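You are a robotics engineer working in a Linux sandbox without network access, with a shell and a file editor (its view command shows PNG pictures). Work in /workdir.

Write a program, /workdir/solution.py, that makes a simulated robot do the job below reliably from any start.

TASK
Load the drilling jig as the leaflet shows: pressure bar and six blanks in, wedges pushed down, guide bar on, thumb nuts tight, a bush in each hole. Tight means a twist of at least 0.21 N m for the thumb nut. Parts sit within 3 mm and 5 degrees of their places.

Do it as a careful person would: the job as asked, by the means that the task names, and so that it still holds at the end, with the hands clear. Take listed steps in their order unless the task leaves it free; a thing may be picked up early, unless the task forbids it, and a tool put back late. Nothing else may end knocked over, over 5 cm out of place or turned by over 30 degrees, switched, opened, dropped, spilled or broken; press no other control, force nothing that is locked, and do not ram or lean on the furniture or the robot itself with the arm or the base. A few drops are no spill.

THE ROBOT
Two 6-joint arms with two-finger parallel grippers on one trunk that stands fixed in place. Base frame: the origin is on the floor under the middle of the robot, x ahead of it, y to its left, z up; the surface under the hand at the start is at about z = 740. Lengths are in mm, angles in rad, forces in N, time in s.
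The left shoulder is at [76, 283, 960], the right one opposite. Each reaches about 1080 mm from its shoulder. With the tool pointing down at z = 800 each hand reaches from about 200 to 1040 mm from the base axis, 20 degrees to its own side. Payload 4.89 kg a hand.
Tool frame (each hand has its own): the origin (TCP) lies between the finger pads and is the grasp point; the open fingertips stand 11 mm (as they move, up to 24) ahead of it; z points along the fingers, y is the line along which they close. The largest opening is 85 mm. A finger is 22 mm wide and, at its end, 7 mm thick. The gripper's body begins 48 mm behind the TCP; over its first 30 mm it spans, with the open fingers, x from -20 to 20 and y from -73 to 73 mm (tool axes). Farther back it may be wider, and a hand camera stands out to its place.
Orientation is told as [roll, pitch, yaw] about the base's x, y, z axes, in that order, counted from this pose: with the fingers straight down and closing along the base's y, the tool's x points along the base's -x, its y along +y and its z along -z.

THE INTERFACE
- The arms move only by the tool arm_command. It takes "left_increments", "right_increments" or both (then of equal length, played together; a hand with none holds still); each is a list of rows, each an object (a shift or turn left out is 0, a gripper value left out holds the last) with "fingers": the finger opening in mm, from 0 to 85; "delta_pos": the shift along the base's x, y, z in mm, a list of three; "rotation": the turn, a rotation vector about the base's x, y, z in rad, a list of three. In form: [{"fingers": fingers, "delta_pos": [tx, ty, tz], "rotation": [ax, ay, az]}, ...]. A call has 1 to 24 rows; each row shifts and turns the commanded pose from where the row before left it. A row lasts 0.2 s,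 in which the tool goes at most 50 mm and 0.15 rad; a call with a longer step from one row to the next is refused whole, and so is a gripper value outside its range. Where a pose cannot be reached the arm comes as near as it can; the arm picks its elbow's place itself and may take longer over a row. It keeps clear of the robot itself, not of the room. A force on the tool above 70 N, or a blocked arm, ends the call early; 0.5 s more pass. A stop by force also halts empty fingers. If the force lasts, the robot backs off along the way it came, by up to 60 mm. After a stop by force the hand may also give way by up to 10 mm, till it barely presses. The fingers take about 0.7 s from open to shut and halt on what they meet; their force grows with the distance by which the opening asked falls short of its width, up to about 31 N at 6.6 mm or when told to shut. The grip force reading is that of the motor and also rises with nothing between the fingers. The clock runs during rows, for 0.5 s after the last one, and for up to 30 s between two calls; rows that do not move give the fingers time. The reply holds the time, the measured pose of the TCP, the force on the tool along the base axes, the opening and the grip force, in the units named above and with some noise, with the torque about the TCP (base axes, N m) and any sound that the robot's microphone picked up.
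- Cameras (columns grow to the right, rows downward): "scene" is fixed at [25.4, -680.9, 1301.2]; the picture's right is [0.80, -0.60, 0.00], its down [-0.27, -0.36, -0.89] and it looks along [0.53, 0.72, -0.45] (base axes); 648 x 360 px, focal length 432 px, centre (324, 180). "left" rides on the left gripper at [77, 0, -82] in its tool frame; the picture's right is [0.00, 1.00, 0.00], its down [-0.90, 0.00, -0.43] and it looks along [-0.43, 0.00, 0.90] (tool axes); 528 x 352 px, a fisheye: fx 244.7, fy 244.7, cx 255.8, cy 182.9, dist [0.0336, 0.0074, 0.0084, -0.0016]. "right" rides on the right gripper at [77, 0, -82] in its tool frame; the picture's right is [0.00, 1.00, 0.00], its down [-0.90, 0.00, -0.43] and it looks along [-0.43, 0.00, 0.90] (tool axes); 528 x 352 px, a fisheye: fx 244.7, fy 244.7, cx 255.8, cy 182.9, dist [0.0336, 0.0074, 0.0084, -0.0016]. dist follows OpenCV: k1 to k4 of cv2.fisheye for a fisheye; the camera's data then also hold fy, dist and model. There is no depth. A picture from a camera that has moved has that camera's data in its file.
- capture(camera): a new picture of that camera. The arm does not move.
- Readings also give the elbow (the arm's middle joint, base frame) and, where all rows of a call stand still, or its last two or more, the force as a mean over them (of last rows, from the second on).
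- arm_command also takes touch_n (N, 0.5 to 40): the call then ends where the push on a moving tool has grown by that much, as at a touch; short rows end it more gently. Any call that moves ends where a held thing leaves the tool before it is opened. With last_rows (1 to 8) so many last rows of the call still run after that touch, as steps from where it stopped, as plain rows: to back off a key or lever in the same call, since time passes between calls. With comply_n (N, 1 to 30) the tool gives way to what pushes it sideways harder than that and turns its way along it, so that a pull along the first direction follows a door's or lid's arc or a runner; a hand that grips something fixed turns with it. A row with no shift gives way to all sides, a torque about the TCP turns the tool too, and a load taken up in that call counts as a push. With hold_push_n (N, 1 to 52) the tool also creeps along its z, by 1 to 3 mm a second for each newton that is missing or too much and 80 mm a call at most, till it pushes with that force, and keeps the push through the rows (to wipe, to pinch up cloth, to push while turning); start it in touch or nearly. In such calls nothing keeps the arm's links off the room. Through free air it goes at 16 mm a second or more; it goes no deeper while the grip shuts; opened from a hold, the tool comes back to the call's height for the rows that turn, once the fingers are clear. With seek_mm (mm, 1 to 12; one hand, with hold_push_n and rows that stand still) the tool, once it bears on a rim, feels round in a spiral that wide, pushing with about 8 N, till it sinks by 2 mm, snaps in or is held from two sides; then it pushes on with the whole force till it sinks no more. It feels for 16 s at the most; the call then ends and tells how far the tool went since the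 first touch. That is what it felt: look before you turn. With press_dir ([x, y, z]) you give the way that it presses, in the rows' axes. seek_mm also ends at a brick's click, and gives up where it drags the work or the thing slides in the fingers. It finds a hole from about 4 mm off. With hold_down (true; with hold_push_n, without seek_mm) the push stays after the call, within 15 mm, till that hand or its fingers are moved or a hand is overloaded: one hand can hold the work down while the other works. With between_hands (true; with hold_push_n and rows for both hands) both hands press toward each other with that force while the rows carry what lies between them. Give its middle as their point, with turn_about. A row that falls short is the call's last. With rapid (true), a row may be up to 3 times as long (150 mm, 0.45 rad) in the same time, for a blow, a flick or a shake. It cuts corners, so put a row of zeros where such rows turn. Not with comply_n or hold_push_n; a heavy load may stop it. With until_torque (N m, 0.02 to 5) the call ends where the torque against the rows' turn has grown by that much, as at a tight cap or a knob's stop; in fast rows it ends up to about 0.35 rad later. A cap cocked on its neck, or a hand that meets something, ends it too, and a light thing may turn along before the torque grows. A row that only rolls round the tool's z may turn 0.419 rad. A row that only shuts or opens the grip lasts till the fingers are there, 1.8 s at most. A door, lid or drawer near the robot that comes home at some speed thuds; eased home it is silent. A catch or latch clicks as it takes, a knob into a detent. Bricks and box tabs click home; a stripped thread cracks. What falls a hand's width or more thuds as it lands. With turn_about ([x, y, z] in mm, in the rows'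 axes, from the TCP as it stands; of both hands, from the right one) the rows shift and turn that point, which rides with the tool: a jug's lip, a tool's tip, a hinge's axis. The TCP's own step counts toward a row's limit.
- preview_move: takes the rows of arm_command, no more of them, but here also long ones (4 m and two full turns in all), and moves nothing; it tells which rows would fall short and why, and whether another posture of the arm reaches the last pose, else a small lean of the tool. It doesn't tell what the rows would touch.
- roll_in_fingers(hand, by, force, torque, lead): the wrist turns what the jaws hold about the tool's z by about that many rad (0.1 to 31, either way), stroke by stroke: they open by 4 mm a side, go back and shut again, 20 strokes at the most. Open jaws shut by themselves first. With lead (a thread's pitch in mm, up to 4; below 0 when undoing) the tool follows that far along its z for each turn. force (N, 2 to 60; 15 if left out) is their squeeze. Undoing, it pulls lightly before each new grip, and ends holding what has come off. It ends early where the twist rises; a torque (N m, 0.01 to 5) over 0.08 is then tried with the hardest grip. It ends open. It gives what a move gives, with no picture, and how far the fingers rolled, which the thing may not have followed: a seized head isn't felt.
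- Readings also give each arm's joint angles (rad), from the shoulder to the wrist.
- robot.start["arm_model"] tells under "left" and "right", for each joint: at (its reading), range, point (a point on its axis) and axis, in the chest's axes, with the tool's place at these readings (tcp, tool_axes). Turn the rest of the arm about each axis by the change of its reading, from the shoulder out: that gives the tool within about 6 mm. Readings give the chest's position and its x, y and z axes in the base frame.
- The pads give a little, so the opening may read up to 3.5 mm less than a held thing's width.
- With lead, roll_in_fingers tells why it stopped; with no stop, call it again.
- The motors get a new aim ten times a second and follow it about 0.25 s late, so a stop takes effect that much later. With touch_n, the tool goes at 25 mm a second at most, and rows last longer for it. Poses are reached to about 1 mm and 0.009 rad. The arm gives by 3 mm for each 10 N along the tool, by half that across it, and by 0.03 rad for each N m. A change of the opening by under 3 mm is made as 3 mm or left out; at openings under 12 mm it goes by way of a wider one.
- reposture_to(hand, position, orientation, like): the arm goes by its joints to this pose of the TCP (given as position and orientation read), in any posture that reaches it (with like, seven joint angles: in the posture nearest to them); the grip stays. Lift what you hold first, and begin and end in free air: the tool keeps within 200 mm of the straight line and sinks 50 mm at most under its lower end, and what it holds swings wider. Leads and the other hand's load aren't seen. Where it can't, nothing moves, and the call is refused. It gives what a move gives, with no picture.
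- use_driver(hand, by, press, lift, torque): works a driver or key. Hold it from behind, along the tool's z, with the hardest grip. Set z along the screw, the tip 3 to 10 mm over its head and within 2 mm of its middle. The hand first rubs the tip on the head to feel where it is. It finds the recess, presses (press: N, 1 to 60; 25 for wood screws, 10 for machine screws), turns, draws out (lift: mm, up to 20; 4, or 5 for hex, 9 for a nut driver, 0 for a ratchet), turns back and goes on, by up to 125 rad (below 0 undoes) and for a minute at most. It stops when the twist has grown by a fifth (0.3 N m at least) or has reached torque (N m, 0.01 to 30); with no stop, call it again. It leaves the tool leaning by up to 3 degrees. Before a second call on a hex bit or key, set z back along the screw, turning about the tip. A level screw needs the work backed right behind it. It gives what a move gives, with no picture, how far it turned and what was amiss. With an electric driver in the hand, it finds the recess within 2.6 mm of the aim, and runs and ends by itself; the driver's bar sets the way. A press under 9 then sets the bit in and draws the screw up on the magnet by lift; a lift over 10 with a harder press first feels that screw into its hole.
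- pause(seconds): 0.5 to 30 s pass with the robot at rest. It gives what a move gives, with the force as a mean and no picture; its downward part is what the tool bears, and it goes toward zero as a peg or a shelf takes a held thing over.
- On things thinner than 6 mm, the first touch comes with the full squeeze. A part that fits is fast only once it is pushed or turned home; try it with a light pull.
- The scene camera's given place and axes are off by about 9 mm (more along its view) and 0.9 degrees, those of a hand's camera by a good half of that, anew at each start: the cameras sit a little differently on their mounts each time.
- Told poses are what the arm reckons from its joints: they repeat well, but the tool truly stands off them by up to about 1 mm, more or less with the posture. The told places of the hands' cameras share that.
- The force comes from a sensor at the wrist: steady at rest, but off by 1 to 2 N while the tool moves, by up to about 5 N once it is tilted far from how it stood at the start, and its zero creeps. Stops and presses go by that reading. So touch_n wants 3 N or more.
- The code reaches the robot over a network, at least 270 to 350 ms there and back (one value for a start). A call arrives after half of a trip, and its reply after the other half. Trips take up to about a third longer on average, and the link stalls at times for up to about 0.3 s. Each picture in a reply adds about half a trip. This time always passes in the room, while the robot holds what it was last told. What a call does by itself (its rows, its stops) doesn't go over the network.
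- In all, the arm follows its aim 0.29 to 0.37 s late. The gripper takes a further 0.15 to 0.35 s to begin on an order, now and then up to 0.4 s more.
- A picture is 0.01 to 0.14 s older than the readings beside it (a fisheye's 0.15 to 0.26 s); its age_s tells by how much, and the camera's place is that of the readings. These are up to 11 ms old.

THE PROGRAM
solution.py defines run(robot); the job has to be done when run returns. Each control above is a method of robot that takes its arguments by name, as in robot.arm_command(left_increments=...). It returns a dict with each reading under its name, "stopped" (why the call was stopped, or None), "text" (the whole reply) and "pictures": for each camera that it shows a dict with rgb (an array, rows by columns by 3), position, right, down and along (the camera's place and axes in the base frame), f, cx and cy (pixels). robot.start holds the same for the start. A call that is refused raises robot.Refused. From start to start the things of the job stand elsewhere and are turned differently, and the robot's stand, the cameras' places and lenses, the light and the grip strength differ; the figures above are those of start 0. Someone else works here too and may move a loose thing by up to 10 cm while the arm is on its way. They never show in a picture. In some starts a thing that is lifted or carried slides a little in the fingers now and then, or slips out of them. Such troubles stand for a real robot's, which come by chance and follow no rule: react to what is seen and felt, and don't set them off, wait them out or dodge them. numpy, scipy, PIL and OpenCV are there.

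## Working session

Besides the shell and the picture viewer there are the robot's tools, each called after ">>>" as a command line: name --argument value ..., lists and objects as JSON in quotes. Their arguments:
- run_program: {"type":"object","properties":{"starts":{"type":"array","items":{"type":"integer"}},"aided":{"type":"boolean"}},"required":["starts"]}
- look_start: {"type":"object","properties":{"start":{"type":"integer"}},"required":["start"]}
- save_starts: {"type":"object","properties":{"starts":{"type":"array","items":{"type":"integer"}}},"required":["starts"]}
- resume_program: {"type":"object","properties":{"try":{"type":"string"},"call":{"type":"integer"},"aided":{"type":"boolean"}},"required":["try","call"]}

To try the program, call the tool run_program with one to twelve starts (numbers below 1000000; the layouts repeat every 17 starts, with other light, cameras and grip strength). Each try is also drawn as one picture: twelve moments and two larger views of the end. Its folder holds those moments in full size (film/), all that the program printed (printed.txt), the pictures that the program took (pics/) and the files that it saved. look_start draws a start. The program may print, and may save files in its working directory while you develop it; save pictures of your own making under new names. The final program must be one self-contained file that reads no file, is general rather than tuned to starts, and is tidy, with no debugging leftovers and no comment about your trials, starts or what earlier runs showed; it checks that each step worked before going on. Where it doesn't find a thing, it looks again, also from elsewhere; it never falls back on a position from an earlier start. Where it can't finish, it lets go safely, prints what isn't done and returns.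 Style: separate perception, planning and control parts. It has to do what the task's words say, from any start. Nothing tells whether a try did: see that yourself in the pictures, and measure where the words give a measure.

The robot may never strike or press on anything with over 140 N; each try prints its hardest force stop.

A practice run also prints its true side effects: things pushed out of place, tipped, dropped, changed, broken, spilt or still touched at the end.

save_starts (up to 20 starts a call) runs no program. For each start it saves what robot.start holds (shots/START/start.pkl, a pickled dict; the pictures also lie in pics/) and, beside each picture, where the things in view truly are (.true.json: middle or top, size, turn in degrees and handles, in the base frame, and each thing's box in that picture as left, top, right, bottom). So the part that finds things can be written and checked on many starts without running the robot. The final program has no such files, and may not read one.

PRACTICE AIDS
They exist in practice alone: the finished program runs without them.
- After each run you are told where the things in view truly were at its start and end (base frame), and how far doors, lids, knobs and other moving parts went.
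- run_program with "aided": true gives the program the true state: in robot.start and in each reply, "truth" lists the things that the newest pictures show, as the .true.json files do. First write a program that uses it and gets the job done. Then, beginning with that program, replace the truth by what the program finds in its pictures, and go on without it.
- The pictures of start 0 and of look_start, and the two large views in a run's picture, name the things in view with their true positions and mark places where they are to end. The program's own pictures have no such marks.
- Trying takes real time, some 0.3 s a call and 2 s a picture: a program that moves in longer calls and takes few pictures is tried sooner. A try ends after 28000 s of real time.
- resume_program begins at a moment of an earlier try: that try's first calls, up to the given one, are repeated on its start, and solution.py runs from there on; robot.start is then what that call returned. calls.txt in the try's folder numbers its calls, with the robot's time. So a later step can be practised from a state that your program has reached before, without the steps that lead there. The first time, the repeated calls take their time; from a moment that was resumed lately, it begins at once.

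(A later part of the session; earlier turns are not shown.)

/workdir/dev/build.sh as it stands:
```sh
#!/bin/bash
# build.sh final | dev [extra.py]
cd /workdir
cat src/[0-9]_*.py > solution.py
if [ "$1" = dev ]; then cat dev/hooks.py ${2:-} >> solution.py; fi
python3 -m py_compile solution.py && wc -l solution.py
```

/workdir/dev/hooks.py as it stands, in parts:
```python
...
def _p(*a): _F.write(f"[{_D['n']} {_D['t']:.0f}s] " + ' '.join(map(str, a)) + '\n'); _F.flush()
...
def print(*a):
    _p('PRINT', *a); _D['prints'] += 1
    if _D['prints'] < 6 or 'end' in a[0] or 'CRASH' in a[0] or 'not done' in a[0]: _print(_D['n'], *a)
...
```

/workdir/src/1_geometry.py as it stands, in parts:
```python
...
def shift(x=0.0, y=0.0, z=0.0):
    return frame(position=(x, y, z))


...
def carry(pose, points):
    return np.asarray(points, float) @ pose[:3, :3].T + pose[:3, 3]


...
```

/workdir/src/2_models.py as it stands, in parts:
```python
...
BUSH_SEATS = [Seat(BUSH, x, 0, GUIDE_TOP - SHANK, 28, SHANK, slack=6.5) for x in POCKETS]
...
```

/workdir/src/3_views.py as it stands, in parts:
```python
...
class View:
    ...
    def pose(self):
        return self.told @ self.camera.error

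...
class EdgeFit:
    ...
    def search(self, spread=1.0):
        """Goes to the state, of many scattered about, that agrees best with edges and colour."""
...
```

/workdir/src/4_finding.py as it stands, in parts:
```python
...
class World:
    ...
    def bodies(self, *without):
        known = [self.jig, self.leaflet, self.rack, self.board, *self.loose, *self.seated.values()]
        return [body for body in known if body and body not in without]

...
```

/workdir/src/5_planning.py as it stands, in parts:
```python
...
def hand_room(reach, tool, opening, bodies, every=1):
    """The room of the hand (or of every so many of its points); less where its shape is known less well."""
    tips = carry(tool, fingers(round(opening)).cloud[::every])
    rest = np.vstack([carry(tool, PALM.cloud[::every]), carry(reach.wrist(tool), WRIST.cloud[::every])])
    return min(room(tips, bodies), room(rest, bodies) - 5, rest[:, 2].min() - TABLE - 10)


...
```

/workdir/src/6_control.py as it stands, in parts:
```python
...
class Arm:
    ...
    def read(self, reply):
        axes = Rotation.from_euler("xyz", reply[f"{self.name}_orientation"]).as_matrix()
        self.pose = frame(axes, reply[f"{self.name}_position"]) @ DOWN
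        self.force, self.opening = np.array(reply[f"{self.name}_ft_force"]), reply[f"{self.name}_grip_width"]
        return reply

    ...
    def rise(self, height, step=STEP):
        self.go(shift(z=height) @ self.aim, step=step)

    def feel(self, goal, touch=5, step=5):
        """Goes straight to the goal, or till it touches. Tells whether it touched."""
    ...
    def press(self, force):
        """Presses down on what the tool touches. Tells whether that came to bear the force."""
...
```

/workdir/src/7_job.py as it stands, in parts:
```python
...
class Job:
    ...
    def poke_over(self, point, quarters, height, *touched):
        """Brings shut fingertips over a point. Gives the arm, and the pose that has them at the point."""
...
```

```bash
cd /workdir; for s in 50 101; do echo "=== $s"; grep -n "PLAN bush" runs/054_start$s/log.txt; awk '/PLAN bush/{f=1} f' runs/054_start$s/log.txt | grep -v "jig 0\|fit3 blank\|fit1 guide" | cut -c1-190 | head -75; done
```

```text
=== 50
155:[274 1019s] PLAN bush -85 right seat from [762.6  71.6 753. ] cost 0.0 0.1 0.3 yaw 50>40 slant 0>0 open 32 28
167:[291 1061s] PLAN bush -51 right seat from [405.5 -43.  753. ] cost 0.0 0.1 0.3 yaw 30>50 slant 0>0 open 32 28
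180:[309 1108s] PLAN bush -17 right seat from [ 542.1 -239.1  753. ] cost 0.0 0.1 0.3 yaw 10>50 slant 0>0 open 32 28
193:[327 1158s] PLAN bush 17 right seat from [ 577.5 -359.2  753. ] cost 0.0 0.1 0.3 yaw 40>50 slant 0>0 open 32 28
204:[343 1197s] PLAN bush 51 right seat from [ 599.8 -321.8  753. ] cost 0.0 0.1 0.4 yaw 0>50 slant 0>0 open 32 28
217:[365 1247s] PLAN bush 85 right seat from [ 757.4 -303.9  753. ] cost 0.0 0.1 0.4 yaw 0>50 slant 0>0 open 32 28
[274 1019s] PLAN bush -85 right seat from [762.6  71.6 753. ] cost 0.0 0.1 0.3 yaw 50>40 slant 0>0 open 32 28
[276 1024s]    fit1 bush 0.78 d[-0.2  0.4  0. ] r[0. 0. 0.] err[-0.5  1.   0. ] tilt0
[278 1029s]    feel False rest[ 0.4 -0.2 -0.1] rot[-0.3 -0.1  0.2] F[ 0.  -0.7  0.8] w31.6
[280 1034s]    feel False rest[-0.1 -0.4  1.1] rot[-0.2 -0.1  0.2] F[-0.1 -0.5 -0.5] w17.6
[283 1039s]    held bush 0.57 w17.6 F[-0.3 -0.8  0.6] T[14. -6.  0.]  err[0.3 0.1 0.4] tilt0
[285 1044s]    feel True rest[ 0.3 -0.2 17.1] rot[ 0.1  0.2 -0. ] F[-0.3 -1.1  0. ] w17.6
[286 1049s]    rub [638.2 156.2 884.9] -111.3 F[-0.5 -1.2  4.8] T[ 16.  -5. -15.]
[287 1055s]    rub [637.8 156.  882.3] -168.3 F[ 0.3 -3.6  3.4] T[14. -3. 16.]
[288 1056s]    feel True rest[0.  0.  4.7] rot[ 0.  -0.1 -0.1] F[ 0.3 -0.3  1.4] w17.6
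[291 1061s]    fit1 bush 0.78 d[-0.1  0.2  0.2] r[ 0. -0. -0.] err[-0.3  0.5 -0.1] tilt0
[291 1061s] PLAN bush -51 right seat from [405.5 -43.  753. ] cost 0.0 0.1 0.3 yaw 30>50 slant 0>0 open 32 28
[293 1065s]    fit1 bush 0.81 d[0.4 0.5 0. ] r[0. 0. 0.] err[-0.2  1.5  0. ] tilt0
[295 1070s]    feel False rest[ 0.1 -0.5  0.5] rot[ 0.   0.2 -0.1] F[-0.5 -0.5  0.7] w32.3
[297 1075s]    feel False rest[ 0.3 -0.6  0.9] rot[ 0.   0.2 -0.1] F[-0.3 -0.9 -0.1] w18.1
[300 1081s]    held bush 0.62 w17.6 F[ 0.1 -0.6  0.6] T[11.  0.  1.]  err[1.1 1.5 0.3] tilt0
[302 1086s]    feel True rest[ 0.2  0.2 15.1] rot[-0.2 -0.1  0. ] F[ 0.1 -0.4  0.6] w17.6
[303 1091s]    rub [637.6 122.6 891.6] -101.2 F[ 0.  -0.9  3.1] T[12. -1. -1.]
[304 1097s]    rub [638.  122.2 890.5] -141.1 F[ 0.  -0.7  3.1] T[11. -5.  4.]
[305 1102s]    rub [637.2 122.6 881.3] -72.8 F[ 0.3 -0.7  1.7] T[11.  3.  1.]
[306 1104s]    feel True rest[0.  0.  3.6] rot[0. 0. 0.] F[ 0.3 -0.4  1.5] w17.6
[309 1108s]    fit1 bush 0.87 d[ 0.1 -0.   0.6] r[-0. -0. -0.] err[-0.6  1.4 -0.1] tilt0
[309 1108s] PLAN bush -17 right seat from [ 542.1 -239.1  753. ] cost 0.0 0.1 0.3 yaw 10>50 slant 0>0 open 32 28
[311 1115s]    fit1 bush 0.79 d[ 0.1 -0.1  0. ] r[0. 0. 0.] err[0.1 0.9 0. ] tilt0
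[313 1120s]    feel False rest[0.7 0.  0.1] rot[-0.1 -0.1  0. ] F[ 0.1 -0.9  0.2] w32.3
[315 1124s]    feel False rest[ 0.8  0.  -0.2] rot[-0.1 -0.1  0. ] F[-0.3 -1.  -0.3] w18.1
[318 1131s]    held bush 0.60 w18.1 F[-0.2 -0.7  0.1] T[10. -3.  0.]  err[ 0.2  1.1 -0.4] tilt0
[320 1136s]    feel True rest[ 0.1  0.3 12.9] rot[-0.  -0.2  0.3] F[ 0.5 -0.3  0.6] w18.1
[321 1141s]    rub [638.1  88.1 889.1] -101.2 F[ 0.1 -0.6  3.6] T[ 9. -1. -4.]
[322 1147s]    rub [637.7  88.2 887.8] -135.4 F[ 0.2 -0.5  3.2] T[13. -1.  8.]
[323 1152s]    rub [637.8  87.7 882.9] -72.3 F[-3.3 -0.5  0.5] T[23.  5.  0.]
[324 1154s]    feel True rest[ 0.  -0.2  3.7] rot[0. 0. 0.] F[-0.4 -0.8  0.9] w18.1
[327 1158s]    fit1 bush 0.88 d[0.2 0.  0.6] r[-0. -0.  0.] err[-0.7  1.6  0.1] tilt0
[327 1158s] PLAN bush 17 right seat from [ 577.5 -359.2  753. ] cost 0.0 0.1 0.3 yaw 40>50 slant 0>0 open 32 28
[329 1164s]    fit1 bush 0.79 d[-0.1 -0.1  0. ] r[0. 0. 0.] err[-0.6  0.7  0. ] tilt0
[331 1170s]    feel False rest[ 1.1 -0.3  0.4] rot[-0.3  0.1  0.1] F[ 0.2 -0.7  0.6] w32.3
[333 1174s]    feel False rest[ 1.  -0.3  0.6] rot[0.2 0.3 0.1] F[ 0.  -0.8 -0.5] w18.1
[336 1181s]    held bush 0.59 w18.1 F[ 0.3 -1.  -0.1] T[15.  4.  1.]  err[-0.1  1.1  0.5] tilt0
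[338 1186s]    feel True rest[ 0.6 -0.  16.3] rot[ 0.1  0.  -0.1] F[-0.4 -0.7 -0.7] w18.1
[339 1191s]    rub [638.   54.4 881.5] -101.6 F[-3.2 -2.3  2.6] T[ 5. 19. -1.]
[340 1193s]    feel True rest[0.  0.  3.8] rot[ 0.1 -0.   0. ] F[-0.7 -0.7  1. ] w18.1
[343 1197s]    fit1 bush 0.88 d[ 0.1 -0.   1.6] r[-0. -0.  0.] err[-0.2  0.4  0.9] tilt0
[343 1197s] PLAN bush 51 right seat from [ 599.8 -321.8  753. ] cost 0.0 0.1 0.4 yaw 0>50 slant 0>0 open 32 28
[345 1203s]    fit1 bush 0.78 d[-0.  -0.2  0. ] r[0. 0. 0.] err[-0.2  1.1  0. ] tilt0
[347 1208s]    feel False rest[ 0.4 -0.3  0.4] rot[ 0.1 -0.   0. ] F[-0.2 -0.6  0.6] w32.3
[349 1212s]    feel False rest[-0.3 -0.1  0.1] rot[0.1 0.  0. ] F[-0.2 -0.5 -0.4] w18.1
[352 1219s]    held bush 0.54 w18.1 F[-0.2 -0.7  0.2] T[12. -4.  3.]  err[-0.1  0.8 -0.3] tilt1
[354 1224s]    feel True rest[-0.   0.2 17. ] rot[-0.3 -0.2 -0.1] F[-0.7 -1.4  0.2] w18.1
[355 1229s]    rub [638.1  20.2 882.7] -101.3 F[-0.4 -1.3  3.2] T[10.  6. -4.]
[356 1231s]    feel True rest[0.  0.  5.2] rot[0. 0. 0.] F[-0.3 -0.7  1.6] w18.1
[359 1235s]    fit1 bush 0.86 d[ 0.1 -0.   2.8] r[-0. -0.  0.] err[-0.2  0.3  0. ] tilt1
[359 1235s]    NOT SHOWN bush 51
[365 1247s]    fit3 bush 0.83 d[ 0.1 -0.   2.6] r[-0. -0. -0.] err[-0.2  0.3 -0.2] tilt1
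[365 1247s] PLAN bush 85 right seat from [ 757.4 -303.9  753. ] cost 0.0 0.1 0.4 yaw 0>50 slant 0>0 open 32 28
[367 1253s]    fit1 bush 0.79 d[-0.   0.2  0. ] r[0. 0. 0.] err[-0.6  1.3  0. ] tilt0
[369 1258s]    feel False rest[ 0.2 -0.2  0.2] rot[-0.2 -0.1 -0.1] F[-0.3 -0.3  0.4] w32.3
[371 1262s]    feel False rest[0.5 0.2 0.5] rot[-0.2 -0.1 -0.1] F[ 0.3 -0.7 -0.2] w18.1
[374 1269s]    held bush 0.58 w17.6 F[ 0.3 -0.5  0.5] T[7. 5. 0.]  err[0.7 1.1 0. ] tilt0
[376 1273s]    feel True rest[ 0.2  0.  16.8] rot[-0.2 -0.1  0.2] F[-0.4 -0.6 -0.2] w17.6
[377 1279s]    rub [638.2 -13.9 884.3] -101.4 F[-4.1 -1.8  2.8] T[ -1.  15. -11.]
[378 1284s]    rub [638.2 -13.7 881.7] -141.3 F[-3.8 -1.9  3.3] T[-7.  7.  0.]
[379 1286s]    feel True rest[0.  0.  4.2] rot[ 0. -0. -0.] F[-0.7 -0.6  0.6] w17.6
[382 1290s]    fit1 bush 0.83 d[-0.1  0.1  0.9] r[-0. -0.  0.] err[-0.   0.6  0.3] tilt0
[388 1303s]    fit3 pressure bar 0.81 d[-0.  -0.1 -0.1] r[-1.   0.1 -0. ] err[ 0.4  0.3 -0.6] tilt1
[388 1303s]    fit3 wedge 0.43 d[-0.8 -0.9  0.4] r[-0.   0.4  0. ] err[-1.1  0.5 -1.2] tilt2
[388 1303s]    fit3 wedge 0.41 d[-0.5 -0.5 -0.1] r[ 0.3  0.2 -0. ] err[-1.   0.9 -1.5] tilt3
[388 1303s]    fit3 guide bar 0.77 d[-0.2 -0.1  0.4] r[-0.4  0.  -0. ] err[-0.2  0.4  0.3] tilt0
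[388 1303s]    fit3 thumb nut 0.73 d[ 0.2 -0.4  0.4] r[-0.   0.  -9.3] 
[388 1303s]    fit3 thumb nut 0.74 d[-0.4 -0.4  1.1] r[  0.    0.  -17.5] 
[388 1303s]    fit3 bush 0.83 d[-0.1 -0.   0.3] r[ 0. -0. -0.] err[-0.1  0.5 -0.4] tilt0
[388 1303s]    fit3 bush 0.82 d[-0.  -0.4  0.2] r[-0.  0.  0.] err[ 0.   1.1 -0.4] tilt0
[388 1303s]    fit3 bush 0.83 d[-0.  -0.4  0.5] r[-0.  0.  0.] err[-0.   1.1 -0.1] tilt0
[388 1303s]    fit3 bush 0.82 d[-0.1 -0.   0.6] r[-0.  0. -0.] err[-0.   0.5 -0. ] tilt0
[388 1303s]    fit3 bush 0.84 d[-0.1 -0.   1.8] r[0. 0. 0.] err[-0.   0.5 -0.7] tilt1
[388 1303s]    fit3 bush 0.82 d[-0.1 -0.1  0.4] r[ 0.  0. -0.] err[-0.   0.4 -0.2] tilt0
[390 1312s] PRINT end; cpu 92 seated 18
=== 101
148:[263 988s] PLAN bush -85 right seat from [763.4  71.3 753. ] cost 0.0 0.1 0.3 yaw 50>50 slant 0>0 open 32 28
157:[277 1017s] PLAN bush -51 right seat from [406.2 -43.3 753. ] cost 0.0 0.1 0.3 yaw 30>50 slant 0>0 open 32 28
169:[294 1059s] PLAN bush -17 right seat from [ 542.7 -239.   753. ] cost 0.0 0.1 0.3 yaw 10>50 slant 0>0 open 32 28
182:[312 1107s] PLAN bush 17 right seat from [ 600.3 -322.   753. ] cost 0.0 0.1 0.3 yaw 60>60 slant 0>0 open 32 28
195:[330 1155s] PLAN bush 51 right seat from [ 577.8 -359.5  753. ] cost 0.0 0.1 0.4 yaw -10>50 slant 0>0 open 32 28
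209:[349 1209s] PLAN bush 85 right seat from [ 757.9 -304.2  753. ] cost 0.0 0.1 0.4 yaw 0>50 slant 0>0 open 32 28
[263 988s] PLAN bush -85 right seat from [763.4  71.3 753. ] cost 0.0 0.1 0.3 yaw 50>50 slant 0>0 open 32 28
[265 993s]    fit1 bush 0.75 d[-0.4  0.4  0. ] r[0. 0. 0.] err[0.  0.7 0. ] tilt0
[267 998s]    feel False rest[-0.   0.1 -0.5] rot[-0.   0.2 -0.2] F[-0.6 -0.4  0.4] w31.6
[269 1002s]    feel False rest[-0.3  0.  -0.3] rot[-0.   0.2 -0.2] F[-0.9 -0.2 -0.1] w17.6
[272 1007s]    held bush 0.58 w17.6 F[-0.8 -0.3  0.1] T[  5. -13.   0.]  err[1.  0.8 0.1] tilt1
[274 1013s]    feel True rest[ 0.1 -0.4  3.9] rot[-0.  -0.  -0.2] F[-0.7 -0.8  1.6] w17.6
[277 1017s]    fit1 bush 0.78 d[-0.1  0.   0.1] r[ 0. -0.  0.] err[ 0.1  1.  -0.3] tilt0
[277 1017s] PLAN bush -51 right seat from [406.2 -43.3 753. ] cost 0.0 0.1 0.3 yaw 30>50 slant 0>0 open 32 28
[279 1022s]    fit1 bush 0.81 d[0.2 0.3 0. ] r[0. 0. 0.] err[0.3 0.9 0. ] tilt0
[281 1027s]    feel False rest[ 0.2 -0.  -0.6] rot[-0.2 -0.4  0.2] F[-1.  -0.2  0.5] w32.4
[283 1031s]    feel False rest[-0.1  0.5 -0.3] rot[-0.2 -0.4  0.2] F[-1.1 -0.1 -0.8] w18.0
[286 1037s]    held bush 0.63 w18.0 F[-0.9 -0.4  0.6] T[  5. -14.   1.]  err[0.7 0.4 0.7] tilt0
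[288 1042s]    feel True rest[ 0.2  0.  12.9] rot[-0.2 -0.2  0. ] F[-0.7 -0.6  0.3] w18.0
[289 1048s]    rub [639.5 120.8 886.8] -101.5 F[-0.8  0.   0.7] T[  0. -13.   0.]
[290 1053s]    rub [639.6 120.8 882.9] -141.5 F[-0.6 -0.4  3.2] T[ 7. -8.  7.]
[291 1055s]    feel True rest[-0.1  0.   5.1] rot[0. 0. 0.] F[-0.6 -0.5  1.8] w18.0
[294 1059s]    fit1 bush 0.77 d[-0.1  0.1  1.6] r[-0. -0.  0.] err[ 0.3 -0.2 -0.6] tilt0
[294 1059s] PLAN bush -17 right seat from [ 542.7 -239.   753. ] cost 0.0 0.1 0.3 yaw 10>50 slant 0>0 open 32 28
[296 1065s]    fit1 bush 0.77 d[ 0.  -0.7  0. ] r[0. 0. 0.] err[0.7 0.3 0. ] tilt0
[298 1070s]    feel False rest[0.1 0.3 0.9] rot[-0.1 -0.1  0.1] F[-0.9 -0.5  0.6] w32.4
[300 1074s]    feel False rest[-0.4  0.   0.2] rot[-0.1 -0.   0.1] F[-0.9 -0.4 -0.3] w18.0
[303 1080s]    held bush 0.60 w18.0 F[-1.  -0.1  0.5] T[  1. -14.   1.]  err[ 0.8 -0.2 -0.4] tilt1
[305 1085s]    feel True rest[-0.1 -0.2 14.7] rot[ 0.1  0.  -0.1] F[-0.8 -0.1  0.8] w18.0
[306 1090s]    rub [639.2  86.9 891. ] -101.7 F[-1.4 -0.8  3.6] T[  8. -10.  -2.]
[307 1096s]    rub [638.8  86.9 884. ] -158.8 F[-0.9 -0.7  0.4] T[  6. -13.   1.]
[308 1101s]    rub [638.9  86.5 880.6] -72.5 F[-3.6 -2.   4. ] T[-2.  2. -1.]
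[309 1103s]    feel True rest[-0.1  0.   2.9] rot[-0.   0.   0.1] F[-0.6 -0.1  1.5] w18.0
[312 1107s]    fit1 bush 0.82 d[0.2 0.  1.4] r[-0. -0.  0.] err[-0.  -0.2  1.1] tilt0
[312 1107s] PLAN bush 17 right seat from [ 600.3 -322.   753. ] cost 0.0 0.1 0.3 yaw 60>60 slant 0>0 open 32 28
[314 1113s]    fit1 bush 0.81 d[-0.2 -0.4  0. ] r[0. 0. 0.] err[0.1 0.6 0. ] tilt0
[316 1118s]    feel False rest[ 1.2  0.1 -0. ] rot[ 0.   0.  -0.1] F[-1.1 -0.2  0.9] w32.4
[318 1122s]    feel False rest[ 0.5  0.4 -0. ] rot[ 0.   0.  -0.1] F[-0.9 -0.2 -0.5] w18.0
[321 1129s]    held bush 0.59 w18.0 F[-0.5 -0.2  0. ] T[ 4. -8.  1.]  err[ 0.7  0.4 -0.2] tilt0
[323 1133s]    feel True rest[ 0.2  0.2 14.8] rot[-0.  -0.2 -0.1] F[-0.7 -0.2  0.2] w18.0
[324 1139s]    rub [639.6  52.8 890.7] -91.5 F[-1.3 -1.2  5. ] T[ 7. -2. -3.]
[325 1144s]    rub [639.3  52.7 889.4] -137.4 F[-0.7 -0.4  2.9] T[  1. -10.   5.]
[326 1150s]    rub [639.2  52.1 881.4] -62.8 F[-0.5 -0.4  1.5] T[ 9. -8.  0.]
[327 1151s]    feel True rest[0.  0.  3.9] rot[0. 0. 0.] F[-0.4 -0.6  1.4] w18.0
[330 1155s]    fit1 bush 0.86 d[0.2 0.1 0.5] r[-0. -0. -0.] err[-0.2  0.8  0.1] tilt0
[330 1155s] PLAN bush 51 right seat from [ 577.8 -359.5  753. ] cost 0.0 0.1 0.4 yaw -10>50 slant 0>0 open 32 28
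[332 1162s]    fit1 bush 0.75 d[ 0.3 -0.7  0. ] r[0. 0. 0.] err[ 0.1 -0.2  0. ] tilt0
[334 1167s]    feel False rest[-0.3  0.7 -0.4] rot[ 0.   0.1 -0. ] F[-0.7 -0.7  1. ] w32.4
[336 1171s]    feel False rest[-0.1  0.4  0.1] rot[ 0.  0. -0.] F[-0.4 -0.7 -0.5] w17.6
[339 1177s]    held bush 0.61 w17.6 F[-0.7 -0.4  0.8] T[  7. -11.   1.]  err[0.8 0.9 0.2] tilt0
[341 1182s]    feel True rest[ 0.1  0.  15.2] rot[-0.  -0.  -0.2] F[ 0.2 -0.3 -4.2] w17.6
[342 1187s]    rub [639.5  18.8 891.2] -101.5 F[-1.7 -4.1  5.1] T[-5. -9. -5.]
[343 1193s]    rub [639.1  18.8 890.4] -141.5 F[-0.8 -2.1  3.3] T[ 3. -3.  5.]
[344 1198s]    rub [639.3  19.  883.8] -72.9 F[-0.8 -3.6  0.9] T[ -2. -12.   0.]
[345 1204s]    rub [639.4  18.9 881.6] -141.2 F[-1.1 -1.4  5.6] T[ 8. -8. 15.]
[346 1205s]    feel True rest[0.  0.  3.9] rot[ 0.   0.  -0.1] F[-0.1 -0.8  1.1] w17.6
[349 1209s]    fit1 bush 0.82 d[-0.2  0.2 -0. ] r[ 0. -0.  0.] err[ 1.2 -0.1 -0.4] tilt0
[349 1209s] PLAN bush 85 right seat from [ 757.9 -304.2  753. ] cost 0.0 0.1 0.4 yaw 0>50 slant 0>0 open 32 28
[351 1215s]    fit1 bush 0.77 d[0.1 0.1 0. ] r[0. 0. 0.] err[ 0.  -0.1  0. ] tilt0
[353 1220s]    feel False rest[-0.1 -0.1 -0.3] rot[ 0.2 -0.1 -0.1] F[-1.  -0.7  0.8] w32.4
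[355 1224s]    feel False rest[-0.4 -0.  -0.3] rot[-0.3 -0.3 -0.1] F[-0.7 -0.7  0. ] w18.0
[358 1230s]    held bush 0.61 w18.0 F[-0.7 -0.7  0.4] T[ 10. -10.   0.]  err[1.3 0.6 0. ] tilt0
[360 1234s]    feel True rest[ 0.1 -0.2 16.5] rot[-0.  -0.2 -0.1] F[-1.1 -1.2  0.4] w18.0
[361 1240s]    rub [639.4 -15.4 881.6] -101.4 F[-0.9 -1.1  3.3] T[ 10. -11.  -1.]
[362 1241s]    feel True rest[0.  0.  3.8] rot[-0.1  0.   0. ] F[-0.5 -0.5  1.2] w18.0
[365 1246s]    fit1 bush 0.86 d[ 0.1 -0.   1.2] r[-0. -0.  0.] err[0.2 0.  0.6] tilt0
[371 1258s]    fit3 pressure bar 0.83 d[-0.5 -0.4  0.2] r[-1.  -0.1 -0.1] err[ 0.7  0.6 -0.2] tilt1
[371 1258s]    fit3 wedge 0.44 d[-1.1 -0.1  0.3] r[0.2 0.1 0. ] err[-0.6 -0.1 -0.9] tilt3
[371 1258s]    fit3 wedge 0.44 d[-1.1  0.5  0.2] r[ 0.3 -0.2 -0. ] err[-0.6  0.5 -1. ] tilt3
[371 1258s]    fit3 guide bar 0.74 d[-0.4 -0.   1.1] r[-0.2 -0.1 -0.1] err[-0.3  1.   1.1] tilt0
[371 1258s]    fit3 thumb nut 0.72 d[-0.3  0.   0.9] r[  0.    0.  -11.5] 
[371 1258s]    fit3 thumb nut 0.71 d[-0.2  0.   0.5] r[0.  0.  9.1] 
[371 1258s]    fit3 bush 0.85 d[ 0.  -0.3  0.7] r[-0.  0. -0.] err[-0.1  0.8  0.1] tilt0
[371 1258s]    fit3 bush 0.83 d[-0.1 -0.2  2.4] r[-0.  0. -0.] err[-0.1 -0.1 -0.2] tilt0
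[371 1258s]    fit3 bush 0.85 d[-0.1 -0.2  1.1] r[-0.  0.  0.] err[-0.1 -0.2  0.5] tilt0
[371 1258s]    fit3 bush 0.86 d[-0.1 -0.4  1.2] r[-0.  0. -0.] err[-0.1  0.7  0.6] tilt0
[371 1258s]    fit3 bush 0.83 d[-0.3 -0.1  0.6] r[0. 0. 0.] err[0.8 0.  0. ] tilt0
[371 1258s]    fit3 bush 0.84 d[-0.1  0.1  0.9] r[-0. -0.  0.] err[0.  0.1 0.4] tilt0
[373 1266s] PRINT end; cpu 94 seated 18
```

```bash
cd /workdir; awk -F'[][ ]' '$2>=95 && $2<=185' runs/054_start100/log.txt | cut -c1-200
```

```text
[95 245s]    feel False rest[0.5 0.4 0.7] rot[-0.1 -0.2  0.1] F[-0.2  0.  -0.3] w36.7
[97 249s]    feel False rest[0.6 0.4 0.8] rot[-0.1 -0.2  0.1] F[ 0.1 -0.4 -0.3] w22.9
[100 255s]    held blank 0.64 w22.9 F[0.  0.7 0.2] T[-9. -4.  1.]  err[1.2 0.3 0.1] tilt0
[100 255s]    jig 0.50 [688.7  20.  740.7] -90.0
[103 267s]    feel False rest[0.6 0.2 2.3] rot[-0.1 -0.2  0.2] F[ 0.6  0.  -0.7] w22.9
[106 271s]    jig 0.52 [688.6  20.1 740.4] -90.1
[106 271s]    fit1 blank 0.72 d[ 0.4 -0.  -0.3] r[-0.2 -0.   0. ] err[-0.1  0.1  0.2] tilt0
[106 271s] PLAN blank -17 left seat from [764.  238.7 806. ] cost 0.0 0.2 0.2 yaw 72>90 slant 0>0 open 37 33
[109 278s]    fit1 blank 0.72 d[-0.4  0.1 -0.1] r[ 0.  -0.   0.3] err[ 0.6 -0.2 -0.1] tilt0
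[111 282s]    feel False rest[0.8 0.  0.7] rot[0.3 0.  0.2] F[ 0.5  0.  -0.4] w36.7
[113 287s]    feel False rest[ 0.2 -0.2  1.3] rot[-0.2 -0.1  0.2] F[ 0.3  0.1 -1.5] w22.9
[116 293s]    held blank 0.67 w22.9 F[ 0.6  0.1 -0.3] T[-3.  9.  1.] SLID d[0. 0. 0.] r[0.  2.3 0. ] err[ 0.3 -1.6 -0.7] tilt1
[116 293s]    jig 0.47 [688.5  19.8 740.4] -90.0
[118 301s]    feel True rest[ 0.2 -0.3 32. ] rot[-0.1 -0.1  0.3] F[0.9 0.  0.4] w22.9
[119 303s]    feel False rest[0.2 0.7 0.3] rot[-0.1 -0.1  0.3] F[-0.1  0.  -0.5] w22.9
[121 305s]    held blank 0.60 w22.9 F[ 0.2 -0.5 -0.6] T[ 5. -2. -1.]  err[ 0.7 -1.7 -0.7] tilt2
[121 305s]    jig 0.45 [688.5  20.4 740.3] -90.0
[123 313s]    feel True rest[ 0.6 -0.  32. ] rot[-0.1 -0.2  0.3] F[0.7 0.1 0.6] w22.9
[124 316s]    feel False rest[ 0.2 -0.1  0. ] rot[-0.1 -0.1  0.3] F[ 0.4  0.3 -1.1] w22.9
[126 317s]    held blank 0.67 w22.9 F[ 0.6  0.3 -1.1] T[-5.  6. -3.]  err[ 0.8 -2.1 -0.1] tilt2
[126 317s]    jig 0.45 [688.6  20.3 740.4] -90.0
[128 324s]    feel True rest[-0.2  0.3 32.1] rot[-0.  -0.2 -0.2] F[0.2 0.7 1. ] w22.9
[129 327s]    feel False rest[-0.6  0.2 -0.1] rot[-0.  -0.1 -0.2] F[ 0.5 -0.3 -0.6] w22.9
[131 329s]    held blank 0.59 w22.9 F[ 0.7 -0.2 -0.8] T[4. 9. 0.]  err[ 0.1 -1.5 -0.9] tilt2
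[131 329s]    jig 0.45 [688.3  20.4 740.3] -90.0
[133 334s]    feel True rest[ 0.1 -0.2 52.1] rot[-0.  -0.1 -0.2] F[-0.1  0.2 -1.1] w22.9
[134 336s]    feel False rest[ 0.3 -0.1  0.5] rot[-0.  -0.1 -0.2] F[ 0.7 -0.5 -1.3] w22.9
[136 338s]    held blank 0.60 w22.9 F[ 0.7 -0.4 -1.3] T[ 5.  9. -1.]  err[ 0.3 -2.  -0.6] tilt2
[136 338s]    jig 0.44 [688.6  20.1 740.3] -90.0
[138 345s]    feel True rest[-0.1 -0.5 31.9] rot[-0.  -0.1 -0.3] F[0.6 0.4 0.7] w22.9
[139 348s]    feel False rest[ 0.1  0.2 -0.1] rot[-0.  -0.1 -0.2] F[ 0.5  0.3 -1.2] w22.9
[141 350s]    held blank 0.61 w22.9 F[ 0.5  0.  -1. ] T[-3.  6.  0.]  err[ 0.8 -1.7 -0.8] tilt2
[141 350s]    jig 0.44 [688.4  20.4 740.5] -89.9
[143 358s]    feel True rest[-0.2  0.2 31.9] rot[-0.1 -0.1  0.2] F[0.2 0.2 0.3] w22.9
[144 360s]    feel False rest[-0.4  0.3 -0. ] rot[-0.1 -0.1  0.2] F[-0.2  0.3 -0.4] w22.9
[146 362s]    held blank 0.59 w22.9 F[-0.1  0.  -0.6] T[ 1. -4.  0.]  err[ 0.6 -2.3 -1. ] tilt2
[146 362s]    jig 0.46 [688.6  20.2 740.5] -90.0
[148 369s]    feel True rest[ 0.2  0.2 31.7] rot[-0.1 -0.2  0.3] F[ 1.  -0.1  0.3] w22.9
[149 372s]    feel False rest[0.4 0.  0.2] rot[-0.1 -0.1  0.3] F[ 0.1 -0.2  0. ] w22.9
[151 374s]    held blank 0.65 w22.9 F[ 0.3 -0.3 -0.1] T[ 4.  1. -1.] SLID d[-0.  0. -0.] r[ 0.  -2.1  0. ] err[ 0.3 -0.3 -0.8] tilt2
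[151 374s]    jig 0.48 [688.4  20.2 740.2] -89.9
[153 381s]    feel True rest[-0.  -0.1 32.5] rot[ 0.3 -0.1  0.1] F[0.  0.6 0.8] w22.9
[154 384s]    feel False rest[-0.1  0.  -0.6] rot[ 0.2 -0.1  0.1] F[ 1.4 -0.1 -0.5] w22.9
[156 385s]    held blank 0.69 w22.9 F[ 1.1 -0.1 -0.7] T[-1. 11. -1.]  err[ 0.6 -0.  -0.5] tilt1
[156 385s]    jig 0.47 [688.6  19.9 740.5] -90.0
[158 391s]    feel True rest[ 0.4 -0.1 52. ] rot[0.2 0.1 0.1] F[-0.1 -0.4  0.1] w22.9
[159 393s]    feel False rest[-0.  -0.2  0.4] rot[ 0.2 -0.1  0.1] F[ 0.2  0.4 -0.5] w22.9
[160 394s] PRINT trouble: the blank does not go in
[161 397s]    feel False rest[-0.1  0.1  0.2] rot[ 0.1 -0.   0.1] F[ 0.8  0.1 -0.5] w22.9
[164 402s]    held blank 0.56 w22.9 F[ 0.4  0.1 -0.6] T[-3.  4.  0.]  err[ 0.3  0.3 -0.6] tilt1
[166 408s]    feel True rest[0.2 0.6 3.6] rot[ 0. -0.  0.] F[ 0.4 -0.6  0.5] w22.9
[168 412s] PLAN blank -17 left seat from [420. 300. 800.] cost 0.0 0.2 0.2 yaw 90>90 slant 0>0 open 37 33
[170 414s]    fit1 blank 0.59 d[0.  1.7 0. ] r[0. 0. 0.] err[0.  0.7 0. ] tilt0
[172 419s]    feel False rest[ 0.1 -0.  -0. ] rot[ 0.2  0.  -0. ] F[-0.1  0.4 -0.6] w36.7
[174 423s]    feel False rest[-0.   0.2  0.5] rot[ 0.2  0.  -0. ] F[ 0.1 -0.1 -0.8] w22.9
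[177 429s]    held blank 0.70 w22.9 F[ 0.   0.4 -0.6] T[-8.  0.  2.]  err[0.5 0.5 0.1] tilt1
[177 429s]    jig 0.48 [688.5  19.9 740.3] -90.0
[180 440s]    feel False rest[ 0.5 -0.1  2.8] rot[-0.1  0.1 -0.3] F[0.2 1.8 2.6] w22.9
[183 444s]    jig 0.52 [688.5  20.3 740.4] -90.1
[183 444s]    fit1 blank 0.72 d[-0.1 -0.2 -0.4] r[-0.2  0.1 -0. ] err[ 0.2  0.2 -0.1] tilt0
[183 444s] PLAN blank -51 left seat from [644.4 336.7 806. ] cost 0.0 0.9 0.2 yaw 72>90 slant 0>0 open 37 33
```

```bash
cd /workdir; cat > /tmp/bs.py <<'EOF'
import glob,re,numpy as np
rows=[]
for f in sorted(glob.glob('runs/04[5-9]_*/log.txt')+glob.glob('runs/054_*/log.txt')):
    lines=open(f).read().split('\n'); cur=None
    for i,l in enumerate(lines):
        if 'PLAN' in l:
            cur=dict(rubs=[],feels=[],held=False) if re.search(r'PLAN bush -?\d+ \w+ seat',l) else None
        elif cur is not None:
            nums=lambda s:[float(x) for x in re.findall(r'-?\d+\.?\d*',s)]
            if 'held bush' in l: cur['held']=True; cur['rubs']=[]; cur['feels']=[]
            elif ' rub ' in l: cur['rubs'].append(nums(l.split('rub')[1])[2]-880.9)
            elif 'feel' in l and cur['held']: cur['feels'].append(nums(l.split('rest')[1])[2]-3)
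            elif 'fit1 bush' in l and cur['held'] and 'err' in l:
                d=nums(l.split(' d[')[1])[2]; e=nums(l.split('err')[1])[2]
                rows.append((f.split('/')[1],cur['feels'][0],cur['feels'][-1],d,d-e,cur['rubs'])); cur=None
A=np.array([r[1:5] for r in rows]); print(len(A))
print('no rub',sum(not r[5] for r in rows))
for name,col in(('felt',1),('seen',2),('true-ish',3)): print(name,np.percentile(A[:,col],[0,5,25,50,75,95,99,100]).round(1))
for r in rows:
    if r[2]>1.4 or r[4]>1.5: print(r[0],np.round(r[1:5],1),np.round(r[5],1))
print('rub counts',np.bincount([len(r[5]) for r in rows]))
EOF
python3 /tmp/bs.py
```

```text
130
no rub 46
felt [-0.1  0.3  0.8  1.   1.3  1.8  2.3  4.3]
seen [-0.6 -0.2  0.2  0.5  0.9  1.6  2.7  3.6]
true-ish [-0.7 -0.3  0.3  0.6  0.8  1.5  2.7  3.7]
046_start55 [1.8 1.8 0.9 1.2] []
048_start58 [13.2  1.8 -0.1  1. ] [6.4 2.1]
048_start59 [12.2  1.6  0.6  1.6] [7.2 1.2]
048_start59 [13.   4.3  3.6  3.7] [11.3 10.4  6.9  3.7]
048_start67 [12.4  1.4 -0.2  0.7] [4.9 0.7]
048_start67 [1.4 1.4 0.8 1. ] []
048_start67 [1.4 1.4 0.9 0.9] []
048_start70 [1.4 1.4 0.  1. ] []
048_start70 [1.7 1.7 0.4 1. ] []
048_start70 [11.2  1.7  1.4  1.1] [9.9 8.6 7.6 0.9]
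048_start78 [12.8  1.3  0.9  1.8] [10.8  9.9  3.3  0.7]
049_start44 [11.8  1.3 -0.1  1.7] [9.9 9.2 3.9 0.9]
049_start44 [5.4 1.8 2.3 2.3] [1.]
049_start44 [13.5  1.8  0.8  1.1] [11.4 10.   1. ]
049_start44 [12.9  1.9  1.3  0.9] [9.9 5.1 1.5]
049_start50 [14.4  1.5  1.4  0.9] [0.9]
049_start55 [1.6 1.6 0.2 0.8] []
049_start56 [12.1  2.4  0.1  0. ] [10.7  9.6  3.4  2.7]
049_start61 [13.   1.7 -0.1  0.5] [11.5  8.9  3.   1.3]
054_start101 [9.9 2.1 1.6 2.2] [5.9 2. ]
054_start102 [10.9  1.5  0.5  0.9] [1.3]
054_start102 [1.4 1.4 0.8 0.7] []
054_start102 [12.8  1.6  0.4  1. ] [11.   4.7  0.9]
054_start50 [14.1  1.7  0.2  0.3] [4.  1.4]
054_start50 [14.   2.2  2.8  2.8] [1.8]
rub counts [46 29 13 30 12]
```

```bash
cd /workdir; cat dev/resume.py dev/ex_last.py; cat > dev/ex70.py <<'EOF'


def _steps(self):
    def go():
        for seat in BUSH_SEATS[::-1]:
            if seat not in self.world.seated: continue
            bush, place = self.world.seated[seat], seat.pose(self.world.jig)
            arm, tool = self.poke_over(carry(place, (0, 0, 26)), range(4), 20, bush)
            t = arm.feel(shift(z=-4) @ tool, step=2)
            _p('POKE', seat.x, arm.name, t, (arm.pose - tool)[:3, 3], 'room', hand_room(arm.reach, tool, 0, self.world.bodies(bush)))
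            for force in (6, 12, 20, 30):
                ok = arm.press(force); _p('   ', force, ok, (arm.pose - tool)[:3, 3])
            arm.rise(30, step=12)
    return [('poke', go), ('look', self.inspect)]
Job.steps = _steps
EOF
python3 dev/resume.py 054_start50 365 dev/ex70.py
```

```text
"""resume.py RUN CALL [extra.py] [views]: builds a dev solution that goes on from the picture taken at that call."""
import sys,base64,subprocess
exec(open('/workdir/dev/lib.py').read())
name,n=sys.argv[1],int(sys.argv[2]); L=run_log(name)
R=dict(n=n,state=L[n]['state'],start=pickle.load(open(run_dir(name)+'/start.pkl','rb')))
if 'views' in sys.argv:
    R['views']=[(e['hand'],dict(json.load(open(e['file']+'.json')),rgb=cv2.imencode('.jpg',cv2.imread(e['file']+'.png')[...,::-1],[1,93])[1]),e['opening']) for e in L.values() if not e['state']['fix']['rack']]
extra=open(sys.argv[3]).read() if len(sys.argv)>3 and sys.argv[3].endswith('.py') else ''
open('/tmp/extra.py','w').write(f"import base64 as _b64\n_D['resume']=_pickle.loads(_b64.b64decode({base64.b64encode(pickle.dumps(R))!r}))\nJob.take_stock=lambda self: None\n"+extra)
subprocess.run(['/workdir/dev/build.sh','dev','/tmp/extra.py'])
_steps = Job.steps
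Job.steps = lambda self: [*[('f', partial(self.fill, s)) for s in SEATS if s not in self.world.seated], _steps(self)[-1]]
1925 solution.py
```

>>> resume_program --try "runs/054_start50" --call 365 --aided true

```text
start 50: the program ran to its end; ended at 1410 s after 70 calls; force stops 0; side effects: none; picture: runs/055_start50/film.png
truly, at the start (base frame, mm): pressure bar middle [405.0, 60.0, 765.0], turned 8.0 degrees; guide bar middle [619.0, -150.0, 748.0], turned 2.0 degrees; slat blank middle [503.0, 335.0, 806.0], turned -81.0 degrees; slat blank middle [550.0, 342.0, 806.0], turned -81.0 degrees; slat blank middle [598.0, 350.0, 806.0], turned -81.0 degrees; slat blank middle [645.0, 357.0, 806.0], turned -81.0 degrees; slat blank middle [606.0, 294.0, 806.0], turned -81.0 degrees; slat blank middle [654.0, 302.0, 806.0], turned -81.0 degrees; clamping wedge middle [511.0, 279.0, 786.0], turned -81.0 degrees; clamping wedge middle [559.0, 287.0, 786.0], turned -81.0 degrees; drill bush middle [600.0, -323.0, 753.0], turned 177.0 degrees; drill bush middle [542.0, -240.0, 753.0], turned -57.0 degrees; drill bush middle [763.0, 71.0, 753.0], turned -116.0 degrees; drill bush middle [406.0, -44.0, 753.0], turned 160.0 degrees; drill bush middle [578.0, -360.0, 753.0], turned 112.0 degrees; drill bush middle [758.0, -305.0, 753.0], turned -21.0 degrees
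truly, at the end (base frame, mm): pressure bar middle [617.0, 71.0, 785.0], turned 90.0 degrees; guide bar middle [638.0, 71.0, 888.0], turned 90.0 degrees; slat blank middle [638.0, -15.0, 820.0], turned -90.0 degrees; slat blank middle [638.0, 87.0, 820.0], turned -90.0 degrees; slat blank middle [638.0, 155.0, 820.0], turned -90.0 degrees; slat blank middle [638.0, 121.0, 820.0], turned -90.0 degrees; slat blank middle [638.0, 19.0, 820.0], turned -90.0 degrees; slat blank middle [638.0, 53.0, 820.0], turned -90.0 degrees; clamping wedge middle [603.0, 19.0, 806.0], turned -90.0 degrees; clamping wedge middle [603.0, 121.0, 806.0], turned -90.0 degrees; drill bush middle [638.0, 20.0, 894.0], turned -108.0 degrees; drill bush middle [638.0, 87.0, 894.0], turned 41.0 degrees; drill bush middle [638.0, 156.0, 894.0], turned -155.0 degrees; drill bush middle [638.0, 121.0, 894.0], turned -126.0 degrees; drill bush middle [638.0, 54.0, 894.0], turned 150.0 degrees; drill bush middle [638.0, -14.0, 894.0], turned 37.0 degrees
435 end; cpu 4 seated 18
```

```bash
cd /workdir; cut -c1-170 runs/055_start50/log.txt | head -90
```

```text
[368 1259s]    feel True rest[-0.6 -0.2  6.6] rot[ 0.   0.  -0.2] F[ 0.2 -0.4  0.2] w0.0
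[368 1259s] POKE 51 left True [-0.6 -0.2  2.6] room 10.499969072329577
[370 1263s]    press True tip 908.7 F[-1.   0.5  5.9]
[370 1263s]     6 True [-0.7 -0.2  2.5]
[371 1265s]    press True tip 908.6 F[-2.2  1.  11.7]
[371 1265s]     12 True [-0.7 -0.3  2.4]
[374 1271s]    press True tip 907.3 F[-2.5 -0.8 19.1]
[374 1271s]     20 True [-0.9 -0.6  1.1]
[376 1275s]    press True tip 907.0 F[-4.5  0.4 30. ]
[376 1275s]     30 True [-0.7 -0.7  0.8]
[379 1282s]    feel True rest[-0.8 -0.   5. ] rot[ 0.   0.  -0.2] F[-0.2 -0.7  0.4] w0.0
[379 1282s] POKE 17 left True [-0.8 -0.   1. ] room 10.499969072329463
[381 1286s]    press True tip 907.2 F[-1.6 -0.1  5.9]
[381 1286s]     6 True [-0.9 -0.   1. ]
[382 1288s]    press True tip 907.2 F[-2.6  0.8 12.1]
[382 1288s]     12 True [-0.9 -0.   1. ]
[383 1290s]    press True tip 907.1 F[-4.   1.5 18.6]
[383 1290s]     20 True [-0.9 -0.   0.9]
[385 1294s]    press True tip 907.1 F[-5.9  2.7 28.7]
[385 1294s]     30 True [-1.  -0.   0.9]
[388 1302s]    feel True rest[-0.1 -0.1  5.2] rot[ 0.   0.  -0.2] F[0.  0.1 0.7] w0.0
[388 1302s] POKE -17 left True [-0.1 -0.1  1.2] room 10.499969072329463
[389 1304s]    press True tip 907.4 F[-0.7  0.4  4.1]
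[389 1304s]     6 True [-0.1 -0.1  1.2]
[390 1306s]    press True tip 907.4 F[-1.7  1.  10.6]
[390 1306s]     12 True [-0.1 -0.1  1.2]
[392 1310s]    press True tip 907.3 F[-3.8  2.1 21.1]
[392 1310s]     20 True [-0.2 -0.1  1.1]
[394 1314s]    press True tip 907.3 F[-5.2  2.8 29.5]
[394 1314s]     30 True [-0.2 -0.1  1.1]
[397 1322s]    feel True rest[-0.5 -0.1  5. ] rot[ 0.   0.  -0.2] F[-0.2 -0.3  0.6] w0.0
[397 1322s] POKE -51 left True [-0.5 -0.1  1. ] room 10.499969072329577
[398 1324s]    press True tip 907.1 F[-1.6  0.2  4.4]
[398 1324s]     6 True [-0.7 -0.1  1. ]
[399 1326s]    press True tip 907.1 F[-2.5  0.9 10.9]
[399 1326s]     12 True [-0.7 -0.1  1. ]
[401 1329s]    press True tip 907.0 F[-4.5  1.7 19.2]
[401 1329s]     20 True [-0.7 -0.1  0.9]
[403 1333s]    press True tip 907.0 F[-6.9  2.7 29.7]
[403 1333s]     30 True [-0.8 -0.1  0.9]
[406 1341s]    feel True rest[-0.1 -0.1  5.2] rot[ 0.  -0.1 -0.2] F[ 0.1 -0.6  1. ] w0.0
[406 1341s] POKE -85 left True [-0.1 -0.1  1.2] room 10.499969072329577
[407 1343s]    press True tip 907.3 F[-0.7 -0.1  4.6]
[407 1343s]     6 True [-0.1 -0.1  1.2]
[408 1345s]    press True tip 907.2 F[-1.9  0.1 11. ]
[408 1345s]     12 True [-0.2 -0.1  1.1]
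[410 1348s]    press True tip 907.2 F[-3.5  0.8 19.5]
[410 1348s]     20 True [-0.2 -0.2  1.1]
[411 1350s]    press True tip 907.1 F[-5.2  1.6 28.2]
[411 1350s]     30 True [-0.2 -0.2  1. ]
[419 1370s]    fit3 pressure bar 0.81 d[0.3 0.1 0.1] r[-1.   0.1 -0. ] err[ 0.3  0.3 -0.6] tilt1
[419 1370s]    fit3 blank 0.67 d[ 1.  -0.5 -0. ] r[-0.2  0.2  0. ] err[-0.6  0.8 -0.7] tilt0
[419 1370s]    fit3 blank 0.70 d[ 1.3 -0.6 -0. ] r[0.  0.3 0. ] err[-0.3  0.6 -0.7] tilt0
[419 1370s]    fit3 blank 0.72 d[ 1.1 -0.8 -0. ] r[-0.2  0.2  0. ] err[-0.5  0.5 -0.7] tilt0
[419 1370s]    fit3 blank 0.71 d[ 1.3 -0.5 -0. ] r[-0.3  0.4  0. ] err[-0.4  0.8 -0.7] tilt0
[419 1370s]    fit3 blank 0.67 d[ 1.4 -0.5 -0. ] r[-0.2  0.2 -0. ] err[-0.2  0.8 -0.8] tilt0
[419 1370s]    fit3 blank 0.78 d[ 1.7 -1.1 -0. ] r[-0.1  0.2  0. ] err[-0.   0.2 -0.8] tilt0
[419 1370s]    fit3 wedge 0.39 d[-0.5 -0.7  0.5] r[-0.   0.4  0. ] err[-1.2  0.5 -1.3] tilt2
[419 1370s]    fit3 wedge 0.42 d[-0.2 -0.4  0.1] r[ 0.2  0.1 -0. ] err[-1.   0.8 -1.6] tilt3
[419 1370s]    fit3 guide bar 0.79 d[-0.2 -0.1  1. ] r[-0.4 -0.  -0.1] err[-0.5  0.2  0.7] tilt0
[419 1370s]    fit3 thumb nut 0.72 d[ 0.3 -0.4  1.1] r[-0.   0.  -9.3] 
[419 1370s]    fit3 thumb nut 0.74 d[-0.3 -0.3  1.5] r[  0.    0.  -17.5] 
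[419 1370s]    fit3 bush 0.83 d[-0.  -0.1  1. ] r[ 0. -0. -0.] err[-0.4  0.3  0.1] tilt0
[419 1370s]    fit3 bush 0.82 d[ 0.  -0.4  1. ] r[-0.  0.  0.] err[-0.3  0.9  0.1] tilt0
[419 1370s]    fit3 bush 0.84 d[ 0.  -0.4  1.1] r[-0.  0. -0.] err[-0.3  1.   0.3] tilt0
[419 1370s]    fit3 bush 0.82 d[ 0.  -0.   1.1] r[-0. -0. -0.] err[-0.3  0.3  0.3] tilt0
[419 1370s]    fit3 bush 0.83 d[-0.  -0.1  1.1] r[-0.  0. -0.] err[-0.3  0.2  0.3] tilt0
[419 1370s] PLAN bush 85 right seat from [ 757.4 -303.9  753. ] cost 0.0 0.1 0.4 yaw 0>50 slant 0>0 open 32 28
[421 1377s]    fit1 bush 0.78 d[0.3 0.4 0. ] r[0. 0. 0.] err[-0.3  1.5  0. ] tilt0
[423 1382s]    feel False rest[ 0.4 -0.2  0.6] rot[-0.2  0.1  0.1] F[-0.1 -0.1  0.8] w32.3
[425 1387s]    feel False rest[ 0.6 -0.   0.7] rot[ 0.  -0.4  0.1] F[ 0.4 -0.3  0.1] w18.1
[428 1393s]    held bush 0.61 w17.6 F[ 0.1 -0.4  0.7] T[5. 1. 2.]  err[0.5 1.  0.2] tilt0
[428 1393s]    fit1 guide bar 0.81 d[0.2 0.1 0.2] r[-0.  0. -0.] err[-0.2  0.5 -0.2] tilt0
[430 1399s]    feel True rest[ 0.3 -0.2  4.5] rot[ 0.1 -0.2 -0. ] F[ 0.5 -1.5  0.9] w17.6
[433 1404s]    fit1 guide bar 0.81 d[ 0.1 -0.2 -0. ] r[-0.  0. -0.] err[-0.   0.3 -0.2] tilt0
[433 1404s]    fit1 bush 0.87 d[-0.1  0.1  1.5] r[ 0. -0.  0.] err[-0.1  0.4  0.9] tilt0
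[435 1410s] PRINT end; cpu 4 seated 18
```

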